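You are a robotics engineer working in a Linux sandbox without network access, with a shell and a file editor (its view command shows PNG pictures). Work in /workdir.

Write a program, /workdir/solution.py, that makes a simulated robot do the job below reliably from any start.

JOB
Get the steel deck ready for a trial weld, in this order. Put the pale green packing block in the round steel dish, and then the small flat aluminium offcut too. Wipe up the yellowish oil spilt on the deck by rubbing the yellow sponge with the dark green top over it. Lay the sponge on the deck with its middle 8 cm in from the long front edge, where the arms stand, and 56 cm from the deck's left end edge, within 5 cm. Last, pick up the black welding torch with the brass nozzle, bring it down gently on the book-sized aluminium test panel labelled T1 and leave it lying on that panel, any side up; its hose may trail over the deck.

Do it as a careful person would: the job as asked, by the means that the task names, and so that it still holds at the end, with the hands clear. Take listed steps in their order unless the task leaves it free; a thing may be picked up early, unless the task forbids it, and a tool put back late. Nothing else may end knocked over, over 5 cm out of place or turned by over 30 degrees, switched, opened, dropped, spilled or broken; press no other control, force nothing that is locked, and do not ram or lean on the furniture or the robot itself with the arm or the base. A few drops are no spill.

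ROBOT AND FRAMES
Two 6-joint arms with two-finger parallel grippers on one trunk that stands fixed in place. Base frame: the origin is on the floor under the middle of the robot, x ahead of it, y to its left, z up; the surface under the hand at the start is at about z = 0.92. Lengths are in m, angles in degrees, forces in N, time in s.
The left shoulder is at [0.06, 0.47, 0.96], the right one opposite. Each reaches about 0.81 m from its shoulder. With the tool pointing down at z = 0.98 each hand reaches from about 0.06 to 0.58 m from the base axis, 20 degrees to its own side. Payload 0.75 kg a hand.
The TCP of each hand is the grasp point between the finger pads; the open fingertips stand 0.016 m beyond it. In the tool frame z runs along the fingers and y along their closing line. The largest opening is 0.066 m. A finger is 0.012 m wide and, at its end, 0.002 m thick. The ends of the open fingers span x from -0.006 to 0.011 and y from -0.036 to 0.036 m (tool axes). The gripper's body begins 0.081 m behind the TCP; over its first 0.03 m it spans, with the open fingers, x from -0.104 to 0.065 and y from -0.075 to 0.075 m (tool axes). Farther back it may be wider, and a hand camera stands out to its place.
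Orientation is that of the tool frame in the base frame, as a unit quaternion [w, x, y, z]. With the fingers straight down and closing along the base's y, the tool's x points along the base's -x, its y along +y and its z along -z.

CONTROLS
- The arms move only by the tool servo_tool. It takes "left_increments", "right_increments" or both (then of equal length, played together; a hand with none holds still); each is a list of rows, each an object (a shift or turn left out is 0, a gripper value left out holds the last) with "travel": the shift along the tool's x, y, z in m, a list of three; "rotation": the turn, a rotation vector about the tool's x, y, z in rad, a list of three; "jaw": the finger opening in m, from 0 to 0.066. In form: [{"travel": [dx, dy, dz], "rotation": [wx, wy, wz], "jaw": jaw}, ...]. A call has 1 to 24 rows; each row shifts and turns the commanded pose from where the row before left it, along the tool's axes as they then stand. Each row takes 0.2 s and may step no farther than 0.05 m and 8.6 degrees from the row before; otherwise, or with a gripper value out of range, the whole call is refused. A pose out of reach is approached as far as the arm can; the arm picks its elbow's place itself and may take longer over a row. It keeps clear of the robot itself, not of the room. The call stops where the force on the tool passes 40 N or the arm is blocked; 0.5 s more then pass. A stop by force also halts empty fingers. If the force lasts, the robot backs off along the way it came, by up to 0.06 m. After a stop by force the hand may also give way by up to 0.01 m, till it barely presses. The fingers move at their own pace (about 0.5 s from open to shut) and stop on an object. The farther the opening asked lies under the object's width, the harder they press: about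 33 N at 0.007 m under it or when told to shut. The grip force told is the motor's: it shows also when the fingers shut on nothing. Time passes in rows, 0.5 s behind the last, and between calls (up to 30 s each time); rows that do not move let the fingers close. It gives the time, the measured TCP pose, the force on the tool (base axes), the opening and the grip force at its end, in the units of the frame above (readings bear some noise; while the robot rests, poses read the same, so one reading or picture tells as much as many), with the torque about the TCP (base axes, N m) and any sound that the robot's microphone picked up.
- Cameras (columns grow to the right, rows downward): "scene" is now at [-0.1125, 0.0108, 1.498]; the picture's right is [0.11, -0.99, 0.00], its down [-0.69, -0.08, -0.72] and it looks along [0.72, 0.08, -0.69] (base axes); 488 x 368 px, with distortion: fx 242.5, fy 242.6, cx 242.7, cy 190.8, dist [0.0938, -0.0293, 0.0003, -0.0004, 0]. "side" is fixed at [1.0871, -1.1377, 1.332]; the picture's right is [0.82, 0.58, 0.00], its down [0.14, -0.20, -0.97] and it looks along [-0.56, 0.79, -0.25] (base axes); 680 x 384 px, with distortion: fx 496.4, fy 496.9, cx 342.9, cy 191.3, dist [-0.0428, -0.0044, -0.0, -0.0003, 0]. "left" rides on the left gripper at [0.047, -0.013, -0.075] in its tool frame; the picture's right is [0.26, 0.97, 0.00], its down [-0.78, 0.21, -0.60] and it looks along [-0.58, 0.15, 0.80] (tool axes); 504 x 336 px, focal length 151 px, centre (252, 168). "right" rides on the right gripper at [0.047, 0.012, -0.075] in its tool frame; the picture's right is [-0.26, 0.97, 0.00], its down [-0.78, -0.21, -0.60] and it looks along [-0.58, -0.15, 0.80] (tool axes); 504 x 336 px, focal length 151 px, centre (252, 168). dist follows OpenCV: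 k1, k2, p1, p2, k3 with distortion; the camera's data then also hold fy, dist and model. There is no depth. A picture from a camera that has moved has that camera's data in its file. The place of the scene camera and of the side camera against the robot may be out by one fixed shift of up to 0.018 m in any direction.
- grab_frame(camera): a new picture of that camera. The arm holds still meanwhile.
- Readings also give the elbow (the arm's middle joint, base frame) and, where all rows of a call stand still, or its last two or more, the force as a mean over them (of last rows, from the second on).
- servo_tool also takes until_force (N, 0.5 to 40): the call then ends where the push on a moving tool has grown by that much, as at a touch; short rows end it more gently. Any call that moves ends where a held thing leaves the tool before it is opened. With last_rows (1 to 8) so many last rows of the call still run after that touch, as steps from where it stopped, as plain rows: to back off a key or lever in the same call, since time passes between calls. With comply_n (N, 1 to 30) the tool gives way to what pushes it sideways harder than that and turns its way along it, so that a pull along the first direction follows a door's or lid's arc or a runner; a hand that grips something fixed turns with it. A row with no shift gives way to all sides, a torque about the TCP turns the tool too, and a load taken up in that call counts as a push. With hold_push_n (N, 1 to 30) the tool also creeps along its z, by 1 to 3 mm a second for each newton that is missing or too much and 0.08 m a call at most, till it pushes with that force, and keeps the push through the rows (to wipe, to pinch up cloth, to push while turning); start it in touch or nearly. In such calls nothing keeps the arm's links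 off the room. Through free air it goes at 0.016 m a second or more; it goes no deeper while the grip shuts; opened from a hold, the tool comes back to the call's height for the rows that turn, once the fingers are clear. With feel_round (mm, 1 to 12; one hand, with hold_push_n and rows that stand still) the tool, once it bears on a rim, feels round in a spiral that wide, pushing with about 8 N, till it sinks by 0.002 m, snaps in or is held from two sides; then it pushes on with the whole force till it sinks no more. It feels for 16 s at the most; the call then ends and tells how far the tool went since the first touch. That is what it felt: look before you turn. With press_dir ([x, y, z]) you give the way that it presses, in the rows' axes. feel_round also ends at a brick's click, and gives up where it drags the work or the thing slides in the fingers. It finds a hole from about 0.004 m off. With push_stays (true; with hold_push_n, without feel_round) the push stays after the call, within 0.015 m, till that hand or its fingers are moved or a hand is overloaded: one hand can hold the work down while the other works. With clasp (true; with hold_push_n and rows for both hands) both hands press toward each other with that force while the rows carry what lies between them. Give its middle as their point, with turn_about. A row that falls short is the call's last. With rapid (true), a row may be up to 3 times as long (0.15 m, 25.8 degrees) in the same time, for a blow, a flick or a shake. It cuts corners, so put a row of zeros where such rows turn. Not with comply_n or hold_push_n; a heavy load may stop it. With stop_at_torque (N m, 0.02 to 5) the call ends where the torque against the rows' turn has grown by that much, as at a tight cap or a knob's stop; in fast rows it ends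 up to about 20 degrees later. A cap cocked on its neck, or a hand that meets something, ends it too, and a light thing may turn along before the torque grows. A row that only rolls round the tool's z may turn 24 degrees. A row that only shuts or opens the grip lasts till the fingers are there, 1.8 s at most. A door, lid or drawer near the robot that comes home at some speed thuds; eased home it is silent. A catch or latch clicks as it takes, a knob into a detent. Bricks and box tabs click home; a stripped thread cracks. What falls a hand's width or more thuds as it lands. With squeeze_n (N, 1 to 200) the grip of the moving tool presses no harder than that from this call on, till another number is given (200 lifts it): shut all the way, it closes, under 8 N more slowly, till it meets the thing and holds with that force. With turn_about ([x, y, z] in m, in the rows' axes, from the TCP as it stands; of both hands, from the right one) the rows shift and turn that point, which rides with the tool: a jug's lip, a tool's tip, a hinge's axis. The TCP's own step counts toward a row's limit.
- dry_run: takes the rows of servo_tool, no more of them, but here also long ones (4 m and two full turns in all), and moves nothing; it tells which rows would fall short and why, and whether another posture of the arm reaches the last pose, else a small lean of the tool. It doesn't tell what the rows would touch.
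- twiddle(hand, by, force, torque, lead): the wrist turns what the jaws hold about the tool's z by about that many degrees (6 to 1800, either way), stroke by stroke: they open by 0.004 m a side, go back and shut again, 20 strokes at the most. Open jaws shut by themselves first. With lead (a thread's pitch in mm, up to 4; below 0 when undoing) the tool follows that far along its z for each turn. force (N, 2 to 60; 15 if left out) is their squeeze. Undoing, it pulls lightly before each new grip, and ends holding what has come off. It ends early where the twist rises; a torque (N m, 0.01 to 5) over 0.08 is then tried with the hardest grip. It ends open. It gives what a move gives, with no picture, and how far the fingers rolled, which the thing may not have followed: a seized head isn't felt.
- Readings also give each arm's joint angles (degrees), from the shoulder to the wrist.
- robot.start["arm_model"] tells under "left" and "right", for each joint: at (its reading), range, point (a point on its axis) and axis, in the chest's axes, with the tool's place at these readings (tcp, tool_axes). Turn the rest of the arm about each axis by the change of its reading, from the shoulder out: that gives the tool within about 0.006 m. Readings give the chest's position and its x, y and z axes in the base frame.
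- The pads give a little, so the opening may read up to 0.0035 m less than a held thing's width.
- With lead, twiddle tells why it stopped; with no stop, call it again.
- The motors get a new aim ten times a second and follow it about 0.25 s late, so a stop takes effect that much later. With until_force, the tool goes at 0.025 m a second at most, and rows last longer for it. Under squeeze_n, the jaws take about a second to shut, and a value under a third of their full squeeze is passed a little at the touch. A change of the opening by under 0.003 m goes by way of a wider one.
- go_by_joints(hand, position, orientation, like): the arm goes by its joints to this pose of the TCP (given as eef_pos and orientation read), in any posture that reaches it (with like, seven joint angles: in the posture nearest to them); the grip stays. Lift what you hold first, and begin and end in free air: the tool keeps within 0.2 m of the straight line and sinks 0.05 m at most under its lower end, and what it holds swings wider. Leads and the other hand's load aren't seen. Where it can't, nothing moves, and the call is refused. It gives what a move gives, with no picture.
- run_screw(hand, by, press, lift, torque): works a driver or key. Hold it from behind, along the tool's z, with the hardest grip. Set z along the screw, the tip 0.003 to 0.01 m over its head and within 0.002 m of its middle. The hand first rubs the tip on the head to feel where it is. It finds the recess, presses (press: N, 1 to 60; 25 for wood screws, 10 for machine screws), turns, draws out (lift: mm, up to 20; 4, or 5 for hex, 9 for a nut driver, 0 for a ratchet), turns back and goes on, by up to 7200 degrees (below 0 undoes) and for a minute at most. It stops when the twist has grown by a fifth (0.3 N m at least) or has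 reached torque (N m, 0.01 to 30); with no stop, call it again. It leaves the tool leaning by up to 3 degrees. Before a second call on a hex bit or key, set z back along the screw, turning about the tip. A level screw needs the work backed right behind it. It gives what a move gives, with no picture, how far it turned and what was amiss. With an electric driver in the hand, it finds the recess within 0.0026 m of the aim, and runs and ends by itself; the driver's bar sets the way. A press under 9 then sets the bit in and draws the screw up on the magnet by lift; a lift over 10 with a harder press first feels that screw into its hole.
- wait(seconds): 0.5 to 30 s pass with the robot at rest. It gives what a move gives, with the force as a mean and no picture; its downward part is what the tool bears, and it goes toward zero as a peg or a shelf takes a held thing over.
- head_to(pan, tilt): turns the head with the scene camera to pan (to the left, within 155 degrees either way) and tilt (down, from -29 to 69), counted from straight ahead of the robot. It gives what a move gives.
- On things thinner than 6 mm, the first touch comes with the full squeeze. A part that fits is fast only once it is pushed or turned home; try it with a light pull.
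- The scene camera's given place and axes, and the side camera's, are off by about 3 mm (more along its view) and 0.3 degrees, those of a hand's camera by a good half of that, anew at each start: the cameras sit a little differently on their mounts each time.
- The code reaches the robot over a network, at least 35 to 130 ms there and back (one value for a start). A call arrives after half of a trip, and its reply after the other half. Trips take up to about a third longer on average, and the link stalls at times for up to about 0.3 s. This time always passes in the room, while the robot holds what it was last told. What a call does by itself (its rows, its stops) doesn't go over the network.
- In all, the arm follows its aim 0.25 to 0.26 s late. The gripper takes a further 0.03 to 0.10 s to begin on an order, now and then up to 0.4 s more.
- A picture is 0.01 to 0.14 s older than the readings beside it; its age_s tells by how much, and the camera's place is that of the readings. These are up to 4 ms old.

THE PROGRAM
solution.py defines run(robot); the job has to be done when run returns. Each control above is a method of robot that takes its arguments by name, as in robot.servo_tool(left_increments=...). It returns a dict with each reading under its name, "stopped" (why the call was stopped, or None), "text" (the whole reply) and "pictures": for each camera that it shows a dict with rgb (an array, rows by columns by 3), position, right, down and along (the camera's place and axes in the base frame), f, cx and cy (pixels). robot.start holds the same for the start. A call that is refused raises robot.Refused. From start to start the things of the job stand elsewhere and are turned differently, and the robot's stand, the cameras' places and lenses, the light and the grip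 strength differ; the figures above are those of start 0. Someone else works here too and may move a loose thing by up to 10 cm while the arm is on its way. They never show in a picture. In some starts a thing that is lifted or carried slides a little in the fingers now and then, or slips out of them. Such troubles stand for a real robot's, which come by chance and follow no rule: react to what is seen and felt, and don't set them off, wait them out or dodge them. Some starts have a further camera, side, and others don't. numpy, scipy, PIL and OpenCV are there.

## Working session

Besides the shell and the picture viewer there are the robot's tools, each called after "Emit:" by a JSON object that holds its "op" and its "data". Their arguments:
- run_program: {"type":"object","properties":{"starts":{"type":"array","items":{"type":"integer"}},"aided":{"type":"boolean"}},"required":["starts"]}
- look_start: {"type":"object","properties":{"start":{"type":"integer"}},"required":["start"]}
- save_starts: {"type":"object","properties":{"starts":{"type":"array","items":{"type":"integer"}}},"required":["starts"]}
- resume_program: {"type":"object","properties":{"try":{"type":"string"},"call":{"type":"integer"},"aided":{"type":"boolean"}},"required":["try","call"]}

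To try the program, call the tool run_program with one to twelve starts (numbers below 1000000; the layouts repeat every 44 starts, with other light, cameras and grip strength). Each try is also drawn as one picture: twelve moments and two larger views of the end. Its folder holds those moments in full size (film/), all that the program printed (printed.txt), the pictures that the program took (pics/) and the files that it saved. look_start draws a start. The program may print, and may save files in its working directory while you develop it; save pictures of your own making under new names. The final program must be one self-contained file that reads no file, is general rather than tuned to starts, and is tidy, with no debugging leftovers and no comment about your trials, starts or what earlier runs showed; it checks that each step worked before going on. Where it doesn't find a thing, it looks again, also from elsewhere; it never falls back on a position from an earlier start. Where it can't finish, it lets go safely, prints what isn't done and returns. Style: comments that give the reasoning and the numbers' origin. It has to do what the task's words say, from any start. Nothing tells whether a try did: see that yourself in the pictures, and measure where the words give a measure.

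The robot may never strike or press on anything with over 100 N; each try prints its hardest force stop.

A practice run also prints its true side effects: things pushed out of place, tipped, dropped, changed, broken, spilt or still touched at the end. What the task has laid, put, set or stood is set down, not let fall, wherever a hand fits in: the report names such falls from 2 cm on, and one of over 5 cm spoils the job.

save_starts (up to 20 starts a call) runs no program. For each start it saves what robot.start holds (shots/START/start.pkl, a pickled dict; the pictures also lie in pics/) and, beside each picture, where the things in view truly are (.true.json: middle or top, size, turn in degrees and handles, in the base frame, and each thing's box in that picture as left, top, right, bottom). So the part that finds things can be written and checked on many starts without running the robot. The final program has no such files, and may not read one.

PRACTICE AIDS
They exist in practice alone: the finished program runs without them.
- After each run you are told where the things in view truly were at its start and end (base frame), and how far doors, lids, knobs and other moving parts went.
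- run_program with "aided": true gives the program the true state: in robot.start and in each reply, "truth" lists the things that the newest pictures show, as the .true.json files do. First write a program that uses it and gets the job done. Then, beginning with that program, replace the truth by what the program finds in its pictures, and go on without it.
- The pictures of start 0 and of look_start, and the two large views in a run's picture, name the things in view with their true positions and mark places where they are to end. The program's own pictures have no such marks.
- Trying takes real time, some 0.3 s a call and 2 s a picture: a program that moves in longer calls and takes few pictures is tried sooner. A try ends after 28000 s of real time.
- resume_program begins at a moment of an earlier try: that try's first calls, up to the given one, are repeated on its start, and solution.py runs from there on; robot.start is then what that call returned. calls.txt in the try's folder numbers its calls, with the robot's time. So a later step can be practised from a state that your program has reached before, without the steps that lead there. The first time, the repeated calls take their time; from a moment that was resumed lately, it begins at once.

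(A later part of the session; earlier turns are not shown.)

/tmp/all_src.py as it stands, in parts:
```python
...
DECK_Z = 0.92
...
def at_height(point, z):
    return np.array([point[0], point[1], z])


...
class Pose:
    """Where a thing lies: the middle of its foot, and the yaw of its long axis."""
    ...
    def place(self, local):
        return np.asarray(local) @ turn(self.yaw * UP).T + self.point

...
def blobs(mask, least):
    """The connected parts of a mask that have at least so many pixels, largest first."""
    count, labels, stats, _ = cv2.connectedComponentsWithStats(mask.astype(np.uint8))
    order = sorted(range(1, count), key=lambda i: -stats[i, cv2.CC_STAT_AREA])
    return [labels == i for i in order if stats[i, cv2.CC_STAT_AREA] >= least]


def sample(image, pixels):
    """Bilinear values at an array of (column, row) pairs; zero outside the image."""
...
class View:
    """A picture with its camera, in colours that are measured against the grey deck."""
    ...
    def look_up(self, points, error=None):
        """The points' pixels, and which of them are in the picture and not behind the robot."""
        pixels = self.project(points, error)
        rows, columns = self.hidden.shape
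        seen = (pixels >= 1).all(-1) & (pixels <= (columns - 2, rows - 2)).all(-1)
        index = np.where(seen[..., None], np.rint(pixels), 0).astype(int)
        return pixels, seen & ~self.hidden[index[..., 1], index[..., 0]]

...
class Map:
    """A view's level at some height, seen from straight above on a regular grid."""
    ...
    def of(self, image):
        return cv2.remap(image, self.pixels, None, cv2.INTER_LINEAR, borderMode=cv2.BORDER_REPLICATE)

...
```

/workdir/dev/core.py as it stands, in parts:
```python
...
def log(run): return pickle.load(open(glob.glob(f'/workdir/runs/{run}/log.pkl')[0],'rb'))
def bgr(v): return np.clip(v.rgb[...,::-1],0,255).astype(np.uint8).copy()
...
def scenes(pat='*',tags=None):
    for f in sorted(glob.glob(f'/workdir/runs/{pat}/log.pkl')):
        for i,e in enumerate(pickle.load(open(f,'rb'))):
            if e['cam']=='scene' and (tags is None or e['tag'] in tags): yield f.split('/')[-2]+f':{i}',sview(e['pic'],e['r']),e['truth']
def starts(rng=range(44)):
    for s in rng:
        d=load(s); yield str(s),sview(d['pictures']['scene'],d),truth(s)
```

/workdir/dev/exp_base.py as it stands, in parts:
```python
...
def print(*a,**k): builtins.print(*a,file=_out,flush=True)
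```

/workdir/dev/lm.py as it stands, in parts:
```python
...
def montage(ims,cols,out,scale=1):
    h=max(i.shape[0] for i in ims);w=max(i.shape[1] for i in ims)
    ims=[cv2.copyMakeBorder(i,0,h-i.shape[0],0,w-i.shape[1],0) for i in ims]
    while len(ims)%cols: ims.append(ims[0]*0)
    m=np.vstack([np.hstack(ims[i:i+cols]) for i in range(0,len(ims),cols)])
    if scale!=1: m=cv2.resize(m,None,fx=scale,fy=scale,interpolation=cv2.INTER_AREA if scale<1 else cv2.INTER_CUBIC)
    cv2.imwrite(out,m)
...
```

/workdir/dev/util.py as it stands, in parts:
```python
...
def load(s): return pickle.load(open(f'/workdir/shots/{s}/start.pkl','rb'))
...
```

```bash
cd /workdir && cat dev/e6.py dev/lm.py dev/gt.py dev/util.py; cat shots/0/pics/*scene*.true.json | head -c 3000
```

```text
def tr(robot,n): return robot.truth[n]
def best(v,block): return max((fit_shape(v,p,BLOCK_SHAPE if block else SPONGE_SHAPE,PANEL_Z if block else DECK_Z) for p in green_patches(v,block)),key=lambda r:r[0])
def run(robot):
    A={h:Arm(robot,h) for h in SIDES}
    def park(a): a.move([.27,SHOULDER[a.side][1],1.15],tool_axes(0))
    def scene(tag): robot.tag=tag; return View(robot.grab_frame(camera='scene')['pictures']['scene']).balance()
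    def tt(): note('T',{k:v for k,v in tr(robot,'welding torch').items() if k in('centre','yaw','tilt','handles')},tr(robot,'gas nozzle')['centre'])
    for a in A.values(): park(a)
    robot.head_to(pan=0,tilt=48); scene('home')
    dk=np.array(tr(robot,'steel deck')['top'])
    a=A['right']
    for k,(name,jaw,sq) in enumerate([('packing block',.064,8),('aluminium offcut',.05,30)]):
        c=np.array(tr(robot,name)['centre']); b=bearing(c-SHOULDER['right']); yaw=b+wrap(np.radians(tr(robot,name)['yaw'])-b,np.pi)
        R=tool_axes(yaw,.25 if gap(c,SHOULDER['right'])>.5 else 0)
        a.move(at_height(c,1.05),R,jaw); a.move(at_height(c,.995)); a.settle(at_height(c,.995))
        a.lower(PANEL_Z+.016); a.set_jaw(0,squeeze_n=sq); a.shift(.06*UP,.01)
        g=np.array([dk[0]-.3+.08*k,-.7,1.02]); a.move(g,tool_axes(-1.2)); a.lower(DECK_Z+.016); a.set_jaw(a.jaw+.015,squeeze_n=200); a.shift(.08*UP)
    park(a)
    # sponge drag
    P=np.array(tr(robot,'sponge')['centre']); h=min(SIDES,key=lambda h:gap(P,SHOULDER[h])); a=A[h]
    b=bearing(P-SHOULDER[h]); f=heading(b); R=tool_axes(b,np.radians(55)); tip=at_height(P-.01*f,.952); g=tip-.016*R[:,2]
    note('stretch',stretch(h,g,R))
    a.move(g+.08*UP-.12*f,R,0); a.move(g+.03*UP-.01*f,stride=.02); a.settle(g+.02*UP,.004); robot.tag='drag'; a.look()
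    a.lower(g[2]); a.look(); note(tr(robot,'sponge')['centre'])
    a.play(a.rows(a.aim-.12*f,a.aim_axes,.008),hold_push_n=4,press_dir=(-UP@a.aim_axes).tolist()); a.look(); note(tr(robot,'sponge')['centre'])
    a.shift(.07*UP-.03*f); a.look(); park(a); scene('dragged')
    q=Rotation.from_matrix(tool_axes(0)).as_quat()
    a.aim=np.array([.27,SHOULDER[a.side][1],1.15]);a.aim_axes=tool_axes(0)
    a.reading=robot.go_by_joints(hand=h,position=a.aim.tolist(),orientation=[q[3],q[0],q[1],q[2]],like=a.reading[h+'_joint angles']); note(a.reading['text'].split('head pan')[1])
    a.shift(.15*heading(0)); a.shift(-.15*heading(0))
    # torch
    a=A['right']; g=np.array(tr(robot,'welding torch')['handles'][0]); ty=np.radians(-44)
    n=np.array(tr(robot,'gas nozzle')['centre'])+[.012,0,0]; R=tool_axes(0,np.radians(30)); n[2]=.936; note('stretch',stretch('right',n,R))
    a.move(n-.1*R[:,2]+.02*UP,R,.05); a.move(n+.04*UP-.01*heading(0),stride=.02); a.settle(n+.03*UP,.003); robot.tag='noz'; a.look()
    a.lower(.936); a.look(); a.set_jaw(0); a.look(); tt()
    f=heading(bearing(g-SHOULDER['right'])); a.shift(.055*UP-.015*f,.008); a.look(); tt()
    a.shift(-.10*f,.008); a.look(); scene('pulled'); tt()
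    a.lower(.955); a.set_jaw(.05); a.look(); a.shift(.08*UP); a.look(); park(a); scene('pulled'); tt()
    T=tr(robot,'welding torch'); g=np.array(T['handles'][0]); ty+=np.radians(T['yaw']+90)
    opts=[(p+1.5*abs(r)+20*max(0,stretch('right',g,tool_axes(ty,p,r))-.53),p,r) for p in np.radians(np.arange(0,36,5)) for r in np.radians(np.arange(-20,21,5))]
    _,p,r=min(opts); R=tool_axes(ty,p,r); note('torch',g,np.degrees([p,r]),stretch('right',g,R))
    a.move(g-.1*R[:,2]+.03*UP,R,JAW_OPEN); a.move(g-.05*R[:,2],stride=.02); a.settle(g-.045*R[:,2],.003); robot.tag='t0'; a.look()
    a.shift(g+.018*UP-a.point,.01); a.lower(.94+.033*abs(np.sin(r))); a.look(); a.set_jaw(0); a.look(); tt()
    a.shift(.1*UP-.03*f,.008); robot.tag='tl'; a.look(); scene('tl'); tt()
    pan=tr(robot,'aluminium test panel'); chord=ty+np.radians(11); d=wrap(np.radians(pan['yaw'])-np.radians(-40),np.pi)+np.radians(-40)-chord
    d=np.sign(d)*max(abs(d)-.25,0); R2=turn(d*UP)@R; tgt=at_height(np.array(pan['centre'])+Pose([0,0,0],ty+d).place([.08,.02,0]),1.04)
    note('turn',np.degrees(d),tgt,stretch('right',tgt,R2))
    a.move(tgt,R2,stride=.015); robot.tag='tov'; a.look(); scene('tov'); tt()
    a.lower(.963); robot.tag='tset'; a.look(); tt()
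    a.set_jaw(JAW_OPEN); a.look(); tt(); a.shift(-.08*a.axes[:,2],.02); a.look(); park(a); scene('end'); tt()
import sys,pickle,cv2,numpy as np
def montage(ims,cols,out,scale=1):
    h=max(i.shape[0] for i in ims);w=max(i.shape[1] for i in ims)
    ims=[cv2.copyMakeBorder(i,0,h-i.shape[0],0,w-i.shape[1],0) for i in ims]
    while len(ims)%cols: ims.append(ims[0]*0)
    m=np.vstack([np.hstack(ims[i:i+cols]) for i in range(0,len(ims),cols)])
    if scale!=1: m=cv2.resize(m,None,fx=scale,fy=scale,interpolation=cv2.INTER_AREA if scale<1 else cv2.INTER_CUBIC)
    cv2.imwrite(out,m)
if __name__=='__main__':
    L=pickle.load(open(f'/workdir/runs/{sys.argv[1]}/log.pkl','rb'))
    want=sys.argv[3:]
    ims=[]
    for i,e in enumerate(L):
        if want and e['tag'] not in want and str(i) not in want: continue
        im=e['pic']['rgb'][...,::-1].copy(); cv2.putText(im,f"{i} {e['tag']}",(5,20),0,0.6,(0,255,255),2); ims.append(im)
    montage(ims,int(sys.argv[2]),'/workdir/v/m1.png')
from util import *
from scipy.optimize import least_squares,minimize
from scipy.ndimage import map_coordinates
def rect(c,yaw,a,b,z):
    t=np.radians(yaw);u=np.array([np.cos(t),np.sin(t),0]);v=np.array([-u[1],u[0],0]);c=np.array([c[0],c[1],z])
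    P=[c+u*i*a/2+v*j*b/2 for i,j in[(-1,-1),(1,-1),(1,1),(-1,1)]]
    return [(P[i],P[(i+1)%4]) for i in range(4)]
def circ(c,r,z,n=24):
    P=[np.array([c[0]+r*np.cos(a),c[1]+r*np.sin(a),z]) for a in np.arange(n)*2*np.pi/n]
    return [(P[i],P[(i+1)%n]) for i in range(n)]
def world_edges(T):
    E={}
    dk=np.array(T['steel deck']['top'])
    E['deck']=[(dk+[-.36,-.75,0],dk+[-.36,.75,0]),(dk+[-.36,.75,0],dk+[.36,.75,0])]
    p=T['aluminium test panel'];yaw=p['yaw']
    t=np.radians(yaw);u=np.array([np.cos(t),np.sin(t),0]);c=np.array(p['centre']);c[2]=.942
    E['panel']=rect(c,yaw,.26,.15,.942)+[(c-u*.13,c+u*.13)]
    b=T['packing block'];E['block']=rect(b['centre'],b['yaw'],.072,.04,.942)
    b=T['aluminium offcut'];E['offcut']=rect(b['centre'],b['yaw'],.06,.024,.948)
    E['dish']=circ(T['steel parts dish']['centre'],.074,.962)
    s=np.array(T['sponge']['corners']);d=s[1]-s[0];e=s[2]-s[1]
    if np.linalg.norm(d[:2])<np.linalg.norm(e[:2]): d=e
    E['sponge']=rect(T['sponge']['centre'],np.degrees(np.arctan2(d[1],d[0])),.09,.06,.952)
    E['pad']=rect(dk+[.09,.49,0],-78,.15,.1,.929)
    return E
def samples(E,ds=.004):
    P=[];D=[]
    for segs in E.values():
        for a,b in segs:
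            n=max(1,int(np.linalg.norm(b-a)/ds));P+=[a+(b-a)*(i+.5)/n for i in range(n)];D+=[(b-a)/np.linalg.norm(b-a)]*n
    return np.array(P),np.array(D)
def draw(p,P,R=None,t=None,sc=2):
    im=cv2.resize(p['rgb'][...,::-1],None,fx=sc,fy=sc,interpolation=cv2.INTER_CUBIC)
    R_=camR(p) if R is None else R;t_=p['position'] if t is None else t
    ok=((P-t_)@R_[2])>.02
    for u,v in proj(p,P[ok],R,t):
        if abs(u)<2000 and abs(v)<2000: cv2.circle(im,(int(u*sc*8),int(v*sc*8)),8,(0,0,255),-1,cv2.LINE_AA,3)
    return im
def tpose(r,h):
    q=r[h+'_orientation']; return np.array(r[h+'_eef_pos']),Rot.from_quat([q[1],q[2],q[3],q[0]]).as_matrix()
def corrected(p,x,piv):
    Q=Rot.from_rotvec(x[:3]).as_matrix()
    return camR(p)@Q.T, piv+Q@(np.array(p['position'])-piv)+x[3:]
def fitcam(p,P,D,piv,x0=None):
    g=np.log(p['rgb'].astype(np.float32)+20)
    dark=cv2.dilate((cv2.GaussianBlur(p['rgb'].max(2),(0,0),1)<62).astype(np.uint8),np.ones((7,7)))
    from finger import fmask
    dark=fmask(p)
    H,W=dark.shape
    def field(s):
        b=cv2.GaussianBlur(g,(0,0),s);gx=cv2.Sobel(b,-1,1,0)/8*s;gy=cv2.Sobel(b,-1,0,1)/8*s
        return (gx*gx).mean(2),(gx*gy).mean(2),(gy*gy).mean(2)
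    def score(x,F,k):
        R,t=corrected(p,x,piv);ok=((P-t)@R[2])>.03
        uv=proj(p,P[ok],R,t);d=proj(p,P[ok]+D[ok]*.004,R,t)-uv;L=np.linalg.norm(d,axis=1);d/=L[:,None]
        ok=(uv[:,0]>2)&(uv[:,0]<W-3)&(uv[:,1]>2)&(uv[:,1]<H-3);uv,d,L=uv[ok],d[ok],L[ok]
        c=[uv[:,1]-.5,uv[:,0]-.5];m=1-map_coordinates(dark,c,order=0)
        a,b,e=[map_coordinates(f,c,order=1) for f in F]
        n=a*d[:,1]**2-2*b*d[:,0]*d[:,1]+e*d[:,0]**2;tt=a+e-n
        v=np.sqrt(np.maximum(n,0));v=v/(v+k+2*np.sqrt(np.maximum(tt,0)))
        return -(v*m*np.minimum(L,3)).sum()
    sc=np.array([.02]*3+[.004]*3)
    F=field(3.);rng=np.random.default_rng(0)
    c=[np.r_[rng.normal(0,.04,3),rng.normal(0,.005,3)] for _ in range(1500)] if x0 is None else [x0+rng.normal(0,.4,6)*sc for _ in range(200)]
    c.sort(key=lambda x:score(x,F,.02));res=[]
    F2=field(1.5);F3=field(.8)
    for x in c[:5]:
        for f,k,st in[(F,.02,1),(F2,.02,.4),(F3,.03,.15)]:
            o=minimize(lambda y:score(y*sc,f,k),x/sc,method='Nelder-Mead',options=dict(initial_simplex=np.vstack([x/sc,x/sc+st*np.eye(6)]),xatol=.02,fatol=.05,maxfev=500));x=o.x*sc
        res.append((o.fun,x))
    res.sort(key=lambda a:a[0]);return res[0][1],res[0][0]
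if __name__=='__main__':
    import sys;from lm import montage
    for run in sys.argv[1:]:
        L=pickle.load(open(f'/workdir/runs/{run}/log.pkl','rb'));ims=[]
        for e in L:
            if e['cam']=='scene' or e['tag'][0]=='t': continue
            P,D=samples(world_edges(e['truth']));p=e['pic'];tp,tR=tpose(e['r'],e['cam'])
            x,f=fitcam(p,P,D,tp)
            print(run,e['tag'],'rot world',np.degrees(x[:3]).round(1),'tool',np.degrees(tR.T@x[:3]).round(1),'shift',(x[3:]*1000).round(1),round(f),e['r'][e['cam']+'_joint angles'],flush=True)
            ims.append(draw(p,P,*corrected(p,x,tp),sc=1))
        montage(ims[:12],3,f'/workdir/v/gt_{run}.png')
import pickle,json,cv2,numpy as np,glob
from scipy.spatial.transform import Rotation as Rot
def camR(p): return np.array([p['right'],p['down'],p['along']],float)
def proj(p,X,R=None,t=None):
    R=camR(p) if R is None else R; t=np.array(p['position']) if t is None else t
    c=(np.atleast_2d(X)-t)@R.T
    x=c[:,0]/c[:,2];y=c[:,1]/c[:,2]
    if p.get('dist') is not None:
        k1,k2,p1,p2,k3=p['dist'];r2=x*x+y*y;g=1+k1*r2+k2*r2*r2+k3*r2**3
        x,y=x*g+2*p1*x*y+p2*(r2+2*x*x),y*g+p1*(r2+2*y*y)+2*p2*x*y
    return np.c_[p['f']*x+p['cx'],p.get('fy',p['f'])*y+p['cy']]
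def ortho(p,z,xr,yr,res=0.001,R=None,t=None):
    xs=np.arange(xr[1],xr[0],-res);ys=np.arange(yr[1],yr[0],-res)
    X,Y=np.meshgrid(xs,ys,indexing='ij')
    uv=proj(p,np.c_[X.ravel(),Y.ravel(),np.full(X.size,z)],R,t).astype(np.float32)
    return cv2.remap(p['rgb'],uv[:,0].reshape(X.shape),uv[:,1].reshape(X.shape),cv2.INTER_CUBIC)
def boxpts(t):
    s=np.array(t['size'])/2;a=np.radians(t['yaw']);c,n=np.cos(a),np.sin(a)
    P=np.array([[i,j,k] for i in(-1,1) for j in(-1,1) for k in(-1,1)])*s
    return P@np.array([[c,n,0],[-n,c,0],[0,0,1]])+t['centre']
def load(s): return pickle.load(open(f'/workdir/shots/{s}/start.pkl','rb'))
def truth(s):
    th={}
    for f in glob.glob(f'/workdir/shots/{s}/pics/*.true.json'):
        for t in json.load(open(f))['things']: th[t['name']]=t
    return th
{"time_s": 0.0, "things": [{"name": "packing block", "centre": [0.378, -0.175, 0.95], "size": [0.072, 0.04, 0.016], "yaw": -104.0, "tilt": 0, "foot_top_z": [0.942, 0.958], "box": [311, 204, 339, 221]}, {"name": "steel parts dish", "centre": [0.343, 0.229, 0.941], "size": [0.15, 0.146, 0.042], "yaw": 168.0, "tilt": 0, "foot_top_z": [0.92, 0.962], "box": [160, 188, 213, 230]}, {"name": "aluminium offcut", "centre": [0.351, -0.282, 0.945], "size": [0.06, 0.024, 0.006], "yaw": -104.0, "tilt": 0, "foot_top_z": [0.942, 0.948], "box": [354, 217, 379, 230]}, {"name": "sponge", "centre": [0.558, 0.105, 0.936], "corners": [[0.594, 0.065, 0.937], [0.582, 0.153, 0.949], [0.522, 0.145, 0.923], [0.534, 0.056, 0.923]], "top_z": 0.952, "box": [225, 166, 252, 178]}, {"name": "steel deck", "top": [0.57, -0.15, 0.92], "size": [1.4, 0.64], "yaw": -90.0}, {"name": "welding torch", "centre": [0.641, -0.292, 0.938], "size": [0.203, 0.038, 0.276], "yaw": -90.0, "tilt": 92, "foot_top_z": [0.909, 0.966], "handles":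 [[0.707, -0.316, 0.941]], "box": [325, 140, 371, 188]}, {"name": "aluminium test panel", "centre": [0.383, -0.238, 0.931], "size": [0.26, 0.15, 0.022], "yaw": -104.0, "tilt": 0, "foot_top_z": [0.92, 0.942], "box": [296, 187, 401, 255]}, {"name": "gas nozzle", "centre": [0.54, -0.202, 0.93], "size": [0.022, 0.022, 0.056], "yaw": -90.0, "tilt": 92, "foot_top_z": [0.917, 0.942], "box": [322, 175, 330, 188]}, {"name": "pliers", "centre": [0.342, 0.449, 0.928], "size": [0.173, 0.04, 0.016], "yaw": -90.0, "tilt": 1, "foot_top_z": [0.918, 0.937], "handles": [[0.35, 0.489, 0.927]], "box": [86, 202, 147, 212]}]}
```

```bash
cd /workdir && cat > dev/ls.py <<'EOF'
from core import *
for f in sorted(glob.glob('/workdir/runs/*/log.pkl')):
    L=pickle.load(open(f,'rb'))
    print(f.split('/')[-2],' '.join(f"{i}:{e['tag']}{'*' if e['cam']=='scene' else e['cam'][0].upper()}" for i,e in enumerate(L)))
EOF
cd dev && python3 ls.py; python3 - <<'EOF'
from core import *
L=log('005_start4')
im=cv2.resize(bgr(View(L[0]['pic'])),None,fx=3,fy=3,interpolation=cv2.INTER_CUBIC)
cv2.imwrite('/workdir/v/a.png',im)
EOF
```

```text
005_start19 0:home* 1:right* 2:p1R 3:p2R 4:p3R 5:p4R 6:p5R 7:b1R 8:b2R 9:o2R 10:o3R 11:o1R 12:t1R 13:t2R 14:d1L 15:d2L 16:s1L 17:s2L
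005_start4 0:home* 1:right* 2:p1R 3:p2R 4:p3R 5:p4R 6:p5R 7:b1R 8:b2R 9:o2R 10:o3R 11:o1R 12:t1R 13:t2R 14:d1L 15:d2L 16:s1L 17:s2L
005_start9 0:home* 1:right* 2:p1R 3:p2R 4:p3R 5:p4R 6:p5R 7:b1R 8:b2R 9:o2R 10:o3R 11:o1R 12:t1R 13:t2R 14:d1L 15:d2L 16:s1L 17:s2L
006_start4 0:home* 1:hoverR 2:touchR 3:shutR 4:liftR 5:overR 6:setR 7:leftR 8:hoverR 9:touchR 10:shutR 11:liftR 12:overR 13:setR 14:leftR 15:end*
007_start19 0:home* 1:hoverR 2:hoverR 3:sp* 4:splookL 5:splookL 6:splookL 7:spatL 8:spatL 9:spatL 10:wipe0L 11:wipe1L 12:wipe1L 13:wiped* 14:wipe0L 15:wipe1L 16:wipe1L 17:wiped* 18:wipe0L 19:wipe1L 20:wipe1L 21:wiped* 22:laid*
008_start19 0:home* 1:hoverR 2:heldR 3:heldR 4:hoverR 5:heldR 6:heldR 7:hoverR 8:heldR 9:heldR 10:hoverR 11:heldR 12:heldR 13:sp* 14:splookL 15:splookL 16:splookL 17:splookL 18:splookL 19:spatL 20:spatL 21:spatL 22:spatL 23:wipe0L 24:wipe1L 25:wiped* 26:wipe0L 27:wipe1L 28:wiped* 29:wipe0L 30:wipe1L 31:wiped* 32:laid* 33:t0R 34:t0R 35:t0R 36:tlR 37:tl* 38:tovR 39:tov* 40:tsetR 41:tsetR 42:tsetR 43:end*
009_start16 0:home* 1:dragL 2:dragL 3:dragL 4:dragL 5:dragged* 6:nozR 7:nozR 8:nozR 9:nozR 10:nozR 11:pulled* 12:pulledR 13:pulledR 14:pulled* 15:t0R 16:t0R 17:t0R 18:tlR 19:tl* 20:tovR 21:tov* 22:tsetR 23:tsetR 24:tsetR 25:end*
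009_start3 0:home* 1:dragR 2:dragR 3:dragR 4:dragR 5:dragged* 6:nozR 7:nozR 8:nozR 9:nozR 10:nozR 11:pulled* 12:pulledR 13:pulledR 14:pulled* 15:t0R 16:t0R 17:t0R 18:tlR 19:tl* 20:tovR 21:tov* 22:tsetR 23:tsetR 24:tsetR 25:end*
```

View /workdir/v/a.png

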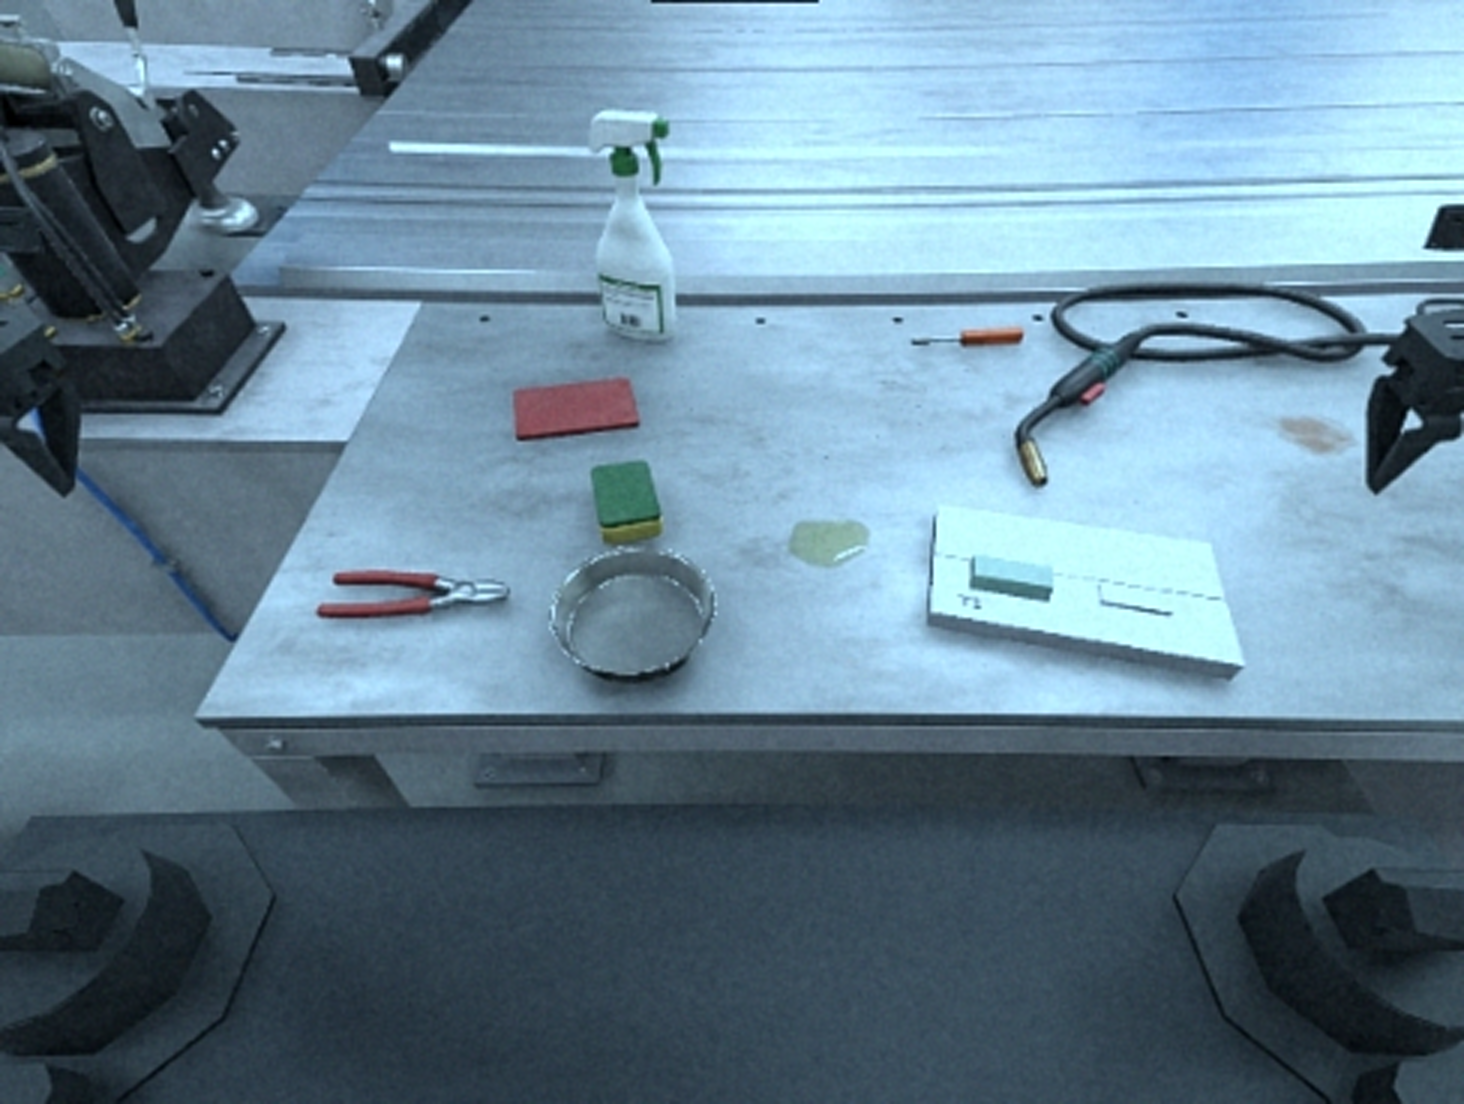

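```bash
cd /workdir/dev && python3 lm.py 009_start16 4 6 7 8 15 16 17 18 20 22 23 24 25
```

```text
(no output)
```

View /workdir/v/m1.png

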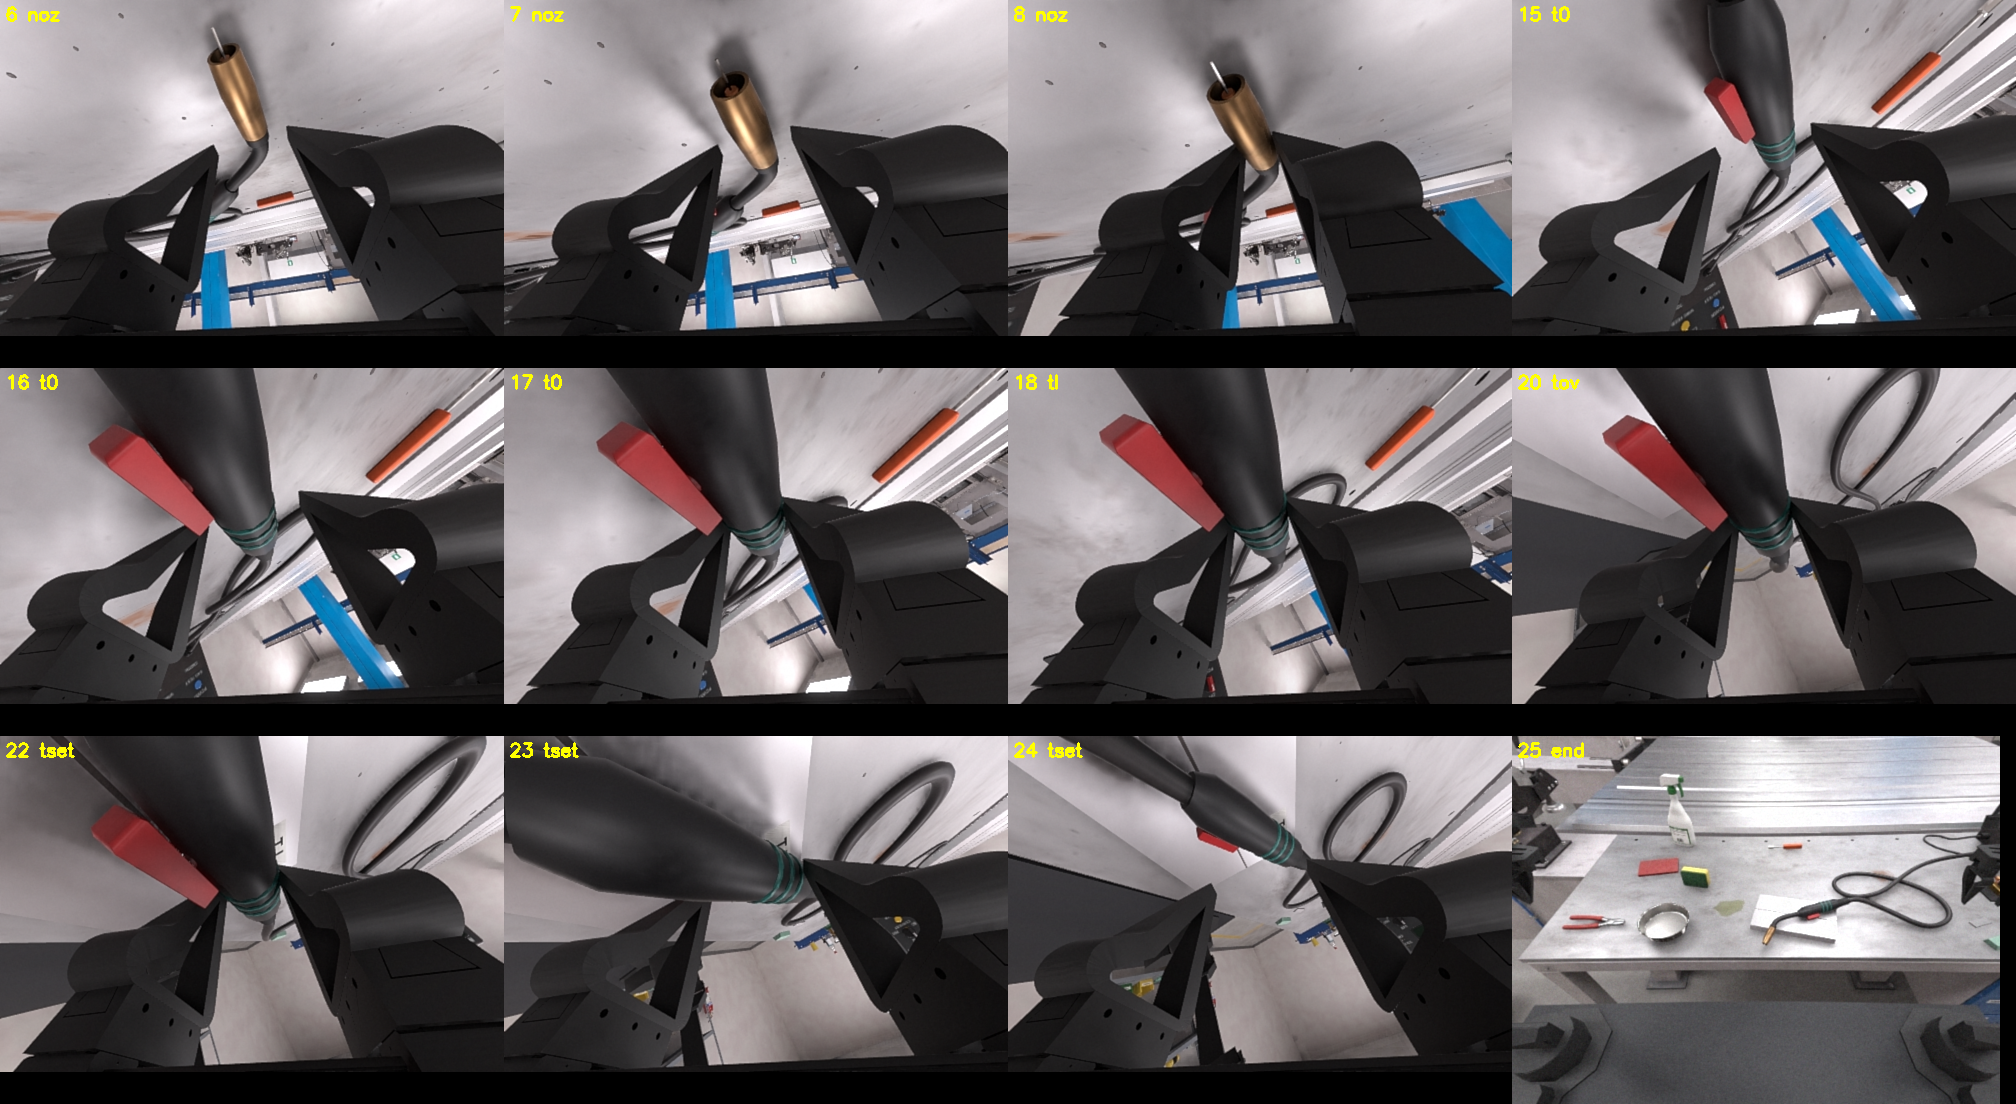

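```bash
cd /workdir/dev && cat > t11.py <<'EOF'
from core import *
ims=[]
for n,v,T in list(scenes('*',['home','wiped','laid'])):
    D=np.array(T['steel deck']['top'])
    m=Map(v,D+(-.135,.18,0),(.12,.12),.001)
    a=m.of(bgr(v))[::-1,::-1].copy(); y=m.of(v.yellow)[::-1,::-1]; 
    b=cv2.applyColorMap(np.uint8(np.clip(y*1000+50,0,255)),cv2.COLORMAP_JET)
    cv2.putText(a,n,(3,15),0,.5,(0,0,255),1)
    ims.append(np.vstack([a,b]))
montage(ims,8,'/workdir/v/m1.png')
EOF
python3 t11.py
```

```text
(no output)
```

View /workdir/v/m1.png

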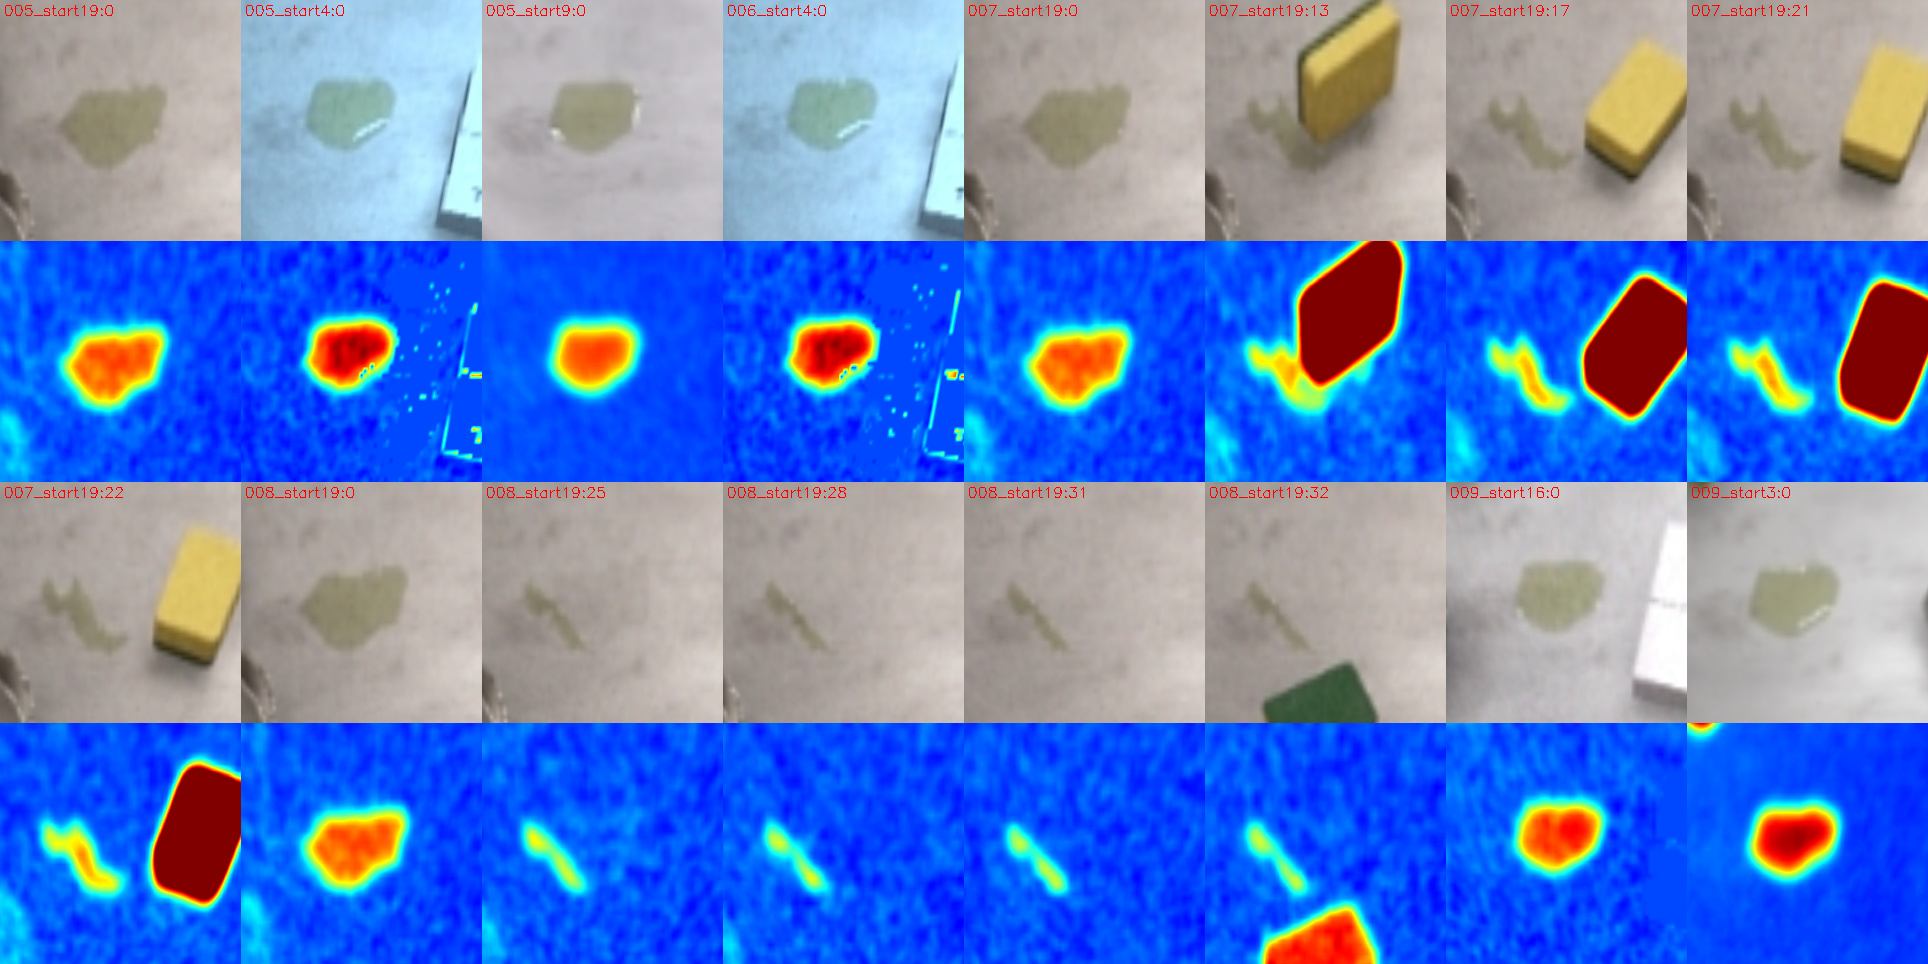

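```bash
cd /workdir && cat > src/p4_deck.py <<'EOF'
# ---------------------------------------------------------------- the deck and the oil

def find_corner(view):
    """The deck's front left corner, with the yaw that points from the front edge inward; or None."""
    x, y = np.meshgrid(np.arange(0.1, 0.5, 0.003), np.arange(-0.4, 1.0, 0.003), indexing="ij")
    shade = np.log(np.maximum(view.light, 0.05))
    ahead = np.abs(y[0]) < 0.35                 # the stretch of the front edge between the arms
    best = None
    for yaw in np.radians(np.arange(-10, 10.1, 0.5)):
        points = Pose((0, 0, DECK_Z), yaw).place(np.stack([x, y, 0 * x], -1))
        pixels, seen = view.look_up(points)
        flat = sample(shade, pixels)
        # Coming from the robot, the plate's dark side gives way to its top, which stays bright.
        rise = np.median((flat[4:] - flat[:-4])[:, ahead], axis=1)
        profile = np.median(flat[:, ahead], axis=1)
        stays_bright = np.array([profile[i + 4:i + 40].min() > -0.5 for i in range(len(rise) - 1)] + [False])
        front = int((rise * stays_bright).argmax())
        if stays_bright[front] and (best is None or rise[front] > best[0]):
            best = (rise[front], front + 2, points, flat, seen, yaw)
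    if best is None or best[0] < 0.1:
        return None
    _, front, points, flat, seen, yaw = best

    # The left edge is a line square to the front edge, just where that one ends.
    top = slice(front + 4, front + 70)
    step = np.abs(flat[top, 4:] - flat[top, :-4]) * (seen[top, 4:] & seen[top, :-4])
    line = np.minimum(step, 0.25).mean(0)
    lip = np.clip(flat[front + 2] - flat[front - 2], 0, 0.15)
    ends = np.array([lip[max(i - 25, 0):i + 1].mean() - lip[i + 3:i + 28].mean() for i in range(len(line))])
    score = line * np.maximum(ends, 0) * (y[0, 2:-2] > 0.2)
    return Pose(points[front, score.argmax() + 2], yaw) if score.max() > 0.002 else None


def oil_spots(view, middle, half, least):
    """The patches, as arrays of points, that are yellower than the deck by at least so much.

    Oil is about 0.15 yellower than the deck and neither greener nor redder. That
    tells it from rust and brass, which are redder, and from the far yellower sponge.
    """
    level = Map(view, at_height(middle, DECK_Z), half, 0.003)
    yellow, green = level.of(view.yellow), level.of(view.green)
    patches = blobs((yellow - np.median(yellow[level.seen]) > least) & level.seen, 6)
    return [level.points[patch] for patch in patches
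            if np.percentile(yellow[patch], 90) < 0.28 and abs(np.median(green[patch])) < 0.045]


EOF
cat > dev/t12.py <<'EOF'
from core import *
import time
for n,v,T in list(scenes('*',['home','end']))+list(starts()):
    D=np.array(T['steel deck']['top'])
    t=time.time();c=find_corner(v);t=time.time()-t
    o=oil_spots(v,(.5,0),(.25,.5),.06)
    print(n,None if c is None else (((c.point-D-(-.36,.75,0))*1000).round()[:2],round(np.degrees(c.yaw),1)),round(t,2),[(len(p),((p.mean(0)-D)[:2]).round(3).tolist()) for p in o[:3]])
EOF
cd dev && python3 t12.py
```

```text
005_start19:0 (array([ 5., -0.]), np.float64(0.5)) 0.39 [(685, [-0.137, 0.186])]
005_start4:0 (array([15.,  7.]), np.float64(0.5)) 0.38 [(564, [-0.126, 0.192]), (22, [-0.201, -0.163]), (22, [-0.188, -0.1])]
005_start9:0 (array([16.,  4.]), np.float64(0.0)) 0.36 [(535, [-0.129, 0.188])]
006_start4:0 (array([15.,  7.]), np.float64(0.5)) 0.35 [(557, [-0.126, 0.192]), (13, [-0.198, -0.138]), (12, [-0.186, -0.094])]
006_start4:15 (array([15.,  7.]), np.float64(0.5)) 0.31 [(559, [-0.126, 0.193]), (13, [-0.202, -0.166]), (13, [-0.197, -0.14])]
007_start19:0 (array([ 5., -0.]), np.float64(0.5)) 0.38 [(685, [-0.137, 0.186])]
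008_start19:0 (array([ 5., -0.]), np.float64(0.5)) 0.39 [(683, [-0.138, 0.186])]
008_start19:43 (array([ 5., -0.]), np.float64(0.5)) 0.41 [(113, [-0.15, 0.228])]
009_start16:0 (array([20.,  3.]), np.float64(0.0)) 0.38 [(556, [-0.126, 0.188])]
009_start16:25 (array([20.,  3.]), np.float64(0.0)) 0.34 [(692, [-0.126, 0.187])]
009_start3:0 (array([10., 13.]), np.float64(0.5)) 0.36 [(571, [-0.131, 0.194])]
009_start3:25 (array([14., 14.]), np.float64(0.0)) 0.34 [(706, [-0.13, 0.194])]
0 None 0.37 [(367, [-0.13, 0.18])]
1 None 0.38 [(550, [-0.127, 0.19])]
2 (array([17.,  2.]), np.float64(0.0)) 0.41 [(594, [-0.127, 0.181])]
3 (array([14., 14.]), np.float64(0.0)) 0.39 [(573, [-0.13, 0.194])]
4 (array([22., 11.]), np.float64(0.0)) 0.39 [(564, [-0.126, 0.192]), (26, [-0.189, -0.104]), (14, [-0.081, -0.014])]
5 None 0.38 [(503, [-0.13, 0.193]), (349, [-0.057, 0.454])]
6 None 0.36 [(316, [-0.136, 0.182])]
7 None 0.4 [(471, [-0.124, 0.186])]
8 (array([ 19., -34.]), np.float64(-0.5)) 0.43 [(534, [-0.135, 0.201]), (37, [-0.07, 0.427])]
9 (array([16.,  1.]), np.float64(0.0)) 0.42 [(578, [-0.095, 0.393]), (534, [-0.129, 0.188])]
10 (array([ 9., -7.]), np.float64(0.5)) 0.38 [(563, [-0.133, 0.186])]
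11 (array([ 11., -56.]), np.float64(0.5)) 0.37 [(527, [-0.134, 0.188]), (174, [-0.109, 0.457])]
12 (array([ 14., -11.]), np.float64(0.0)) 0.38 [(543, [-0.133, 0.181])]
13 None 0.34 [(382, [-0.142, 0.185])]
14 (array([16., 12.]), np.float64(0.0)) 0.37 [(706, [-0.133, 0.193])]
15 None 0.37 [(496, [-0.128, 0.183])]
16 None 0.38 [(103, [-0.131, 0.159])]
17 (array([16., 14.]), np.float64(0.0)) 0.39 [(679, [-0.13, 0.194])]
18 (array([16.,  2.]), np.float64(0.0)) 0.38 [(678, [-0.132, 0.187])]
19 None 0.37 [(647, [-0.138, 0.185]), (328, [-0.133, 0.358])]
20 (array([15., 73.]), np.float64(-0.5)) 0.36 [(557, [-0.133, 0.187])]
21 None 0.37 [(432, [-0.134, 0.187]), (134, [-0.059, 0.448])]
22 (array([16., 15.]), np.float64(0.0)) 0.41 [(561, [-0.132, 0.194])]
23 (array([23.,  7.]), np.float64(-0.5)) 0.4 [(554, [-0.13, 0.189])]
24 (array([16.,  3.]), np.float64(0.0)) 0.4 [(562, [-0.132, 0.188])]
25 (array([16.,  9.]), np.float64(0.0)) 0.39 [(546, [-0.134, 0.196])]
26 None 0.36 [(529, [-0.13, 0.187])]
27 (array([22.,  5.]), np.float64(0.0)) 0.36 [(573, [-0.125, 0.186])]
28 None 0.35 [(525, [-0.139, 0.192]), (120, [-0.095, 0.413])]
29 (array([13.,  3.]), np.float64(0.0)) 0.36 [(566, [-0.136, 0.186])]
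30 (array([19., 11.]), np.float64(0.0)) 0.38 [(564, [-0.128, 0.192])]
31 None 0.37 [(550, [-0.14, 0.187])]
32 None 0.39 [(544, [-0.132, 0.185])]
33 None 0.37 [(534, [-0.13, 0.186])]
34 None 0.38 [(621, [-0.064, 0.491]), (510, [-0.129, 0.189])]
35 (array([ 10., -49.]), np.float64(0.0)) 0.37 [(519, [-0.138, 0.192])]
36 (array([12.,  1.]), np.float64(0.5)) 0.35 [(556, [-0.133, 0.189])]
37 None 0.33 [(192, [-0.137, 0.164])]
38 None 0.37 [(534, [-0.134, 0.194])]
39 (array([12., 95.]), np.float64(0.5)) 0.38 [(501, [-0.129, 0.183])]
40 None 0.38 [(578, [-0.122, 0.192])]
41 None 0.4 [(532, [-0.128, 0.19])]
42 None 0.35 [(436, [-0.137, 0.187])]
43 (array([23.,  4.]), np.float64(-0.5)) 0.35 [(677, [-0.133, 0.191])]
```

```bash
cd /workdir && python3 - <<'EOF'
import re
s=open('src/p4_deck.py').read()
s=s.replace('''    return [level.points[patch] for patch in patches
            if np.percentile(yellow[patch], 90) < 0.28 and abs(np.median(green[patch])) < 0.045]''','''    return [level.points[patch] for patch in patches
            if np.percentile(yellow[patch], 90) < 0.28 and np.median(np.abs(green[patch])) < 0.04
            and np.median(level.of(view.value)[patch]) > 0.55]''')
open('src/p4_deck.py','w').write(s)
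EOF
cd dev && python3 t12.py | awk '{ $2="";$3="";$4="";$5=""; print }' | grep '), (' ; cat > t13.py <<'EOF'
from core import *
ims=[]
for n,v,T in list(scenes('*',['home','pulled','end'])):
    if n.startswith(('006','007')): continue
    D=np.array(T['steel deck']['top']); c=np.array(T['welding torch']['centre'])
    m=Map(v,at_height(c,.941),(.16,.16),.002)
    f=lambda i:cv2.resize(i[::-1,::-1],None,fx=1.5,fy=1.5)
    a=f(m.of(bgr(v))); 
    J=lambda y:cv2.applyColorMap(np.uint8(np.clip(y,0,255)),cv2.COLORMAP_JET)
    cv2.putText(a,n,(3,15),0,.5,(0,0,255),1)
    ims.append(np.vstack([a,f(J(m.of(v.green)*600+128)),f(J(m.of(v.light)*200))]))
montage(ims,8,'/workdir/v/m1.png')
EOF
python3 t13.py
```

```text
005_start4:0     [(564, [-0.126, 0.192]), (22, [-0.201, -0.163]), (22, [-0.188, -0.1])]
006_start4:0     [(557, [-0.126, 0.192]), (13, [-0.198, -0.138]), (12, [-0.186, -0.094])]
006_start4:15     [(559, [-0.126, 0.193]), (13, [-0.202, -0.166]), (12, [-0.158, 0.025])]
4     [(564, [-0.126, 0.192]), (26, [-0.189, -0.104]), (14, [-0.081, -0.014])]
8     0.36 [(534, [-0.135, 0.201]), (37, [-0.07, 0.427])]
28     0.192]), (120, [-0.095, 0.413])]
```

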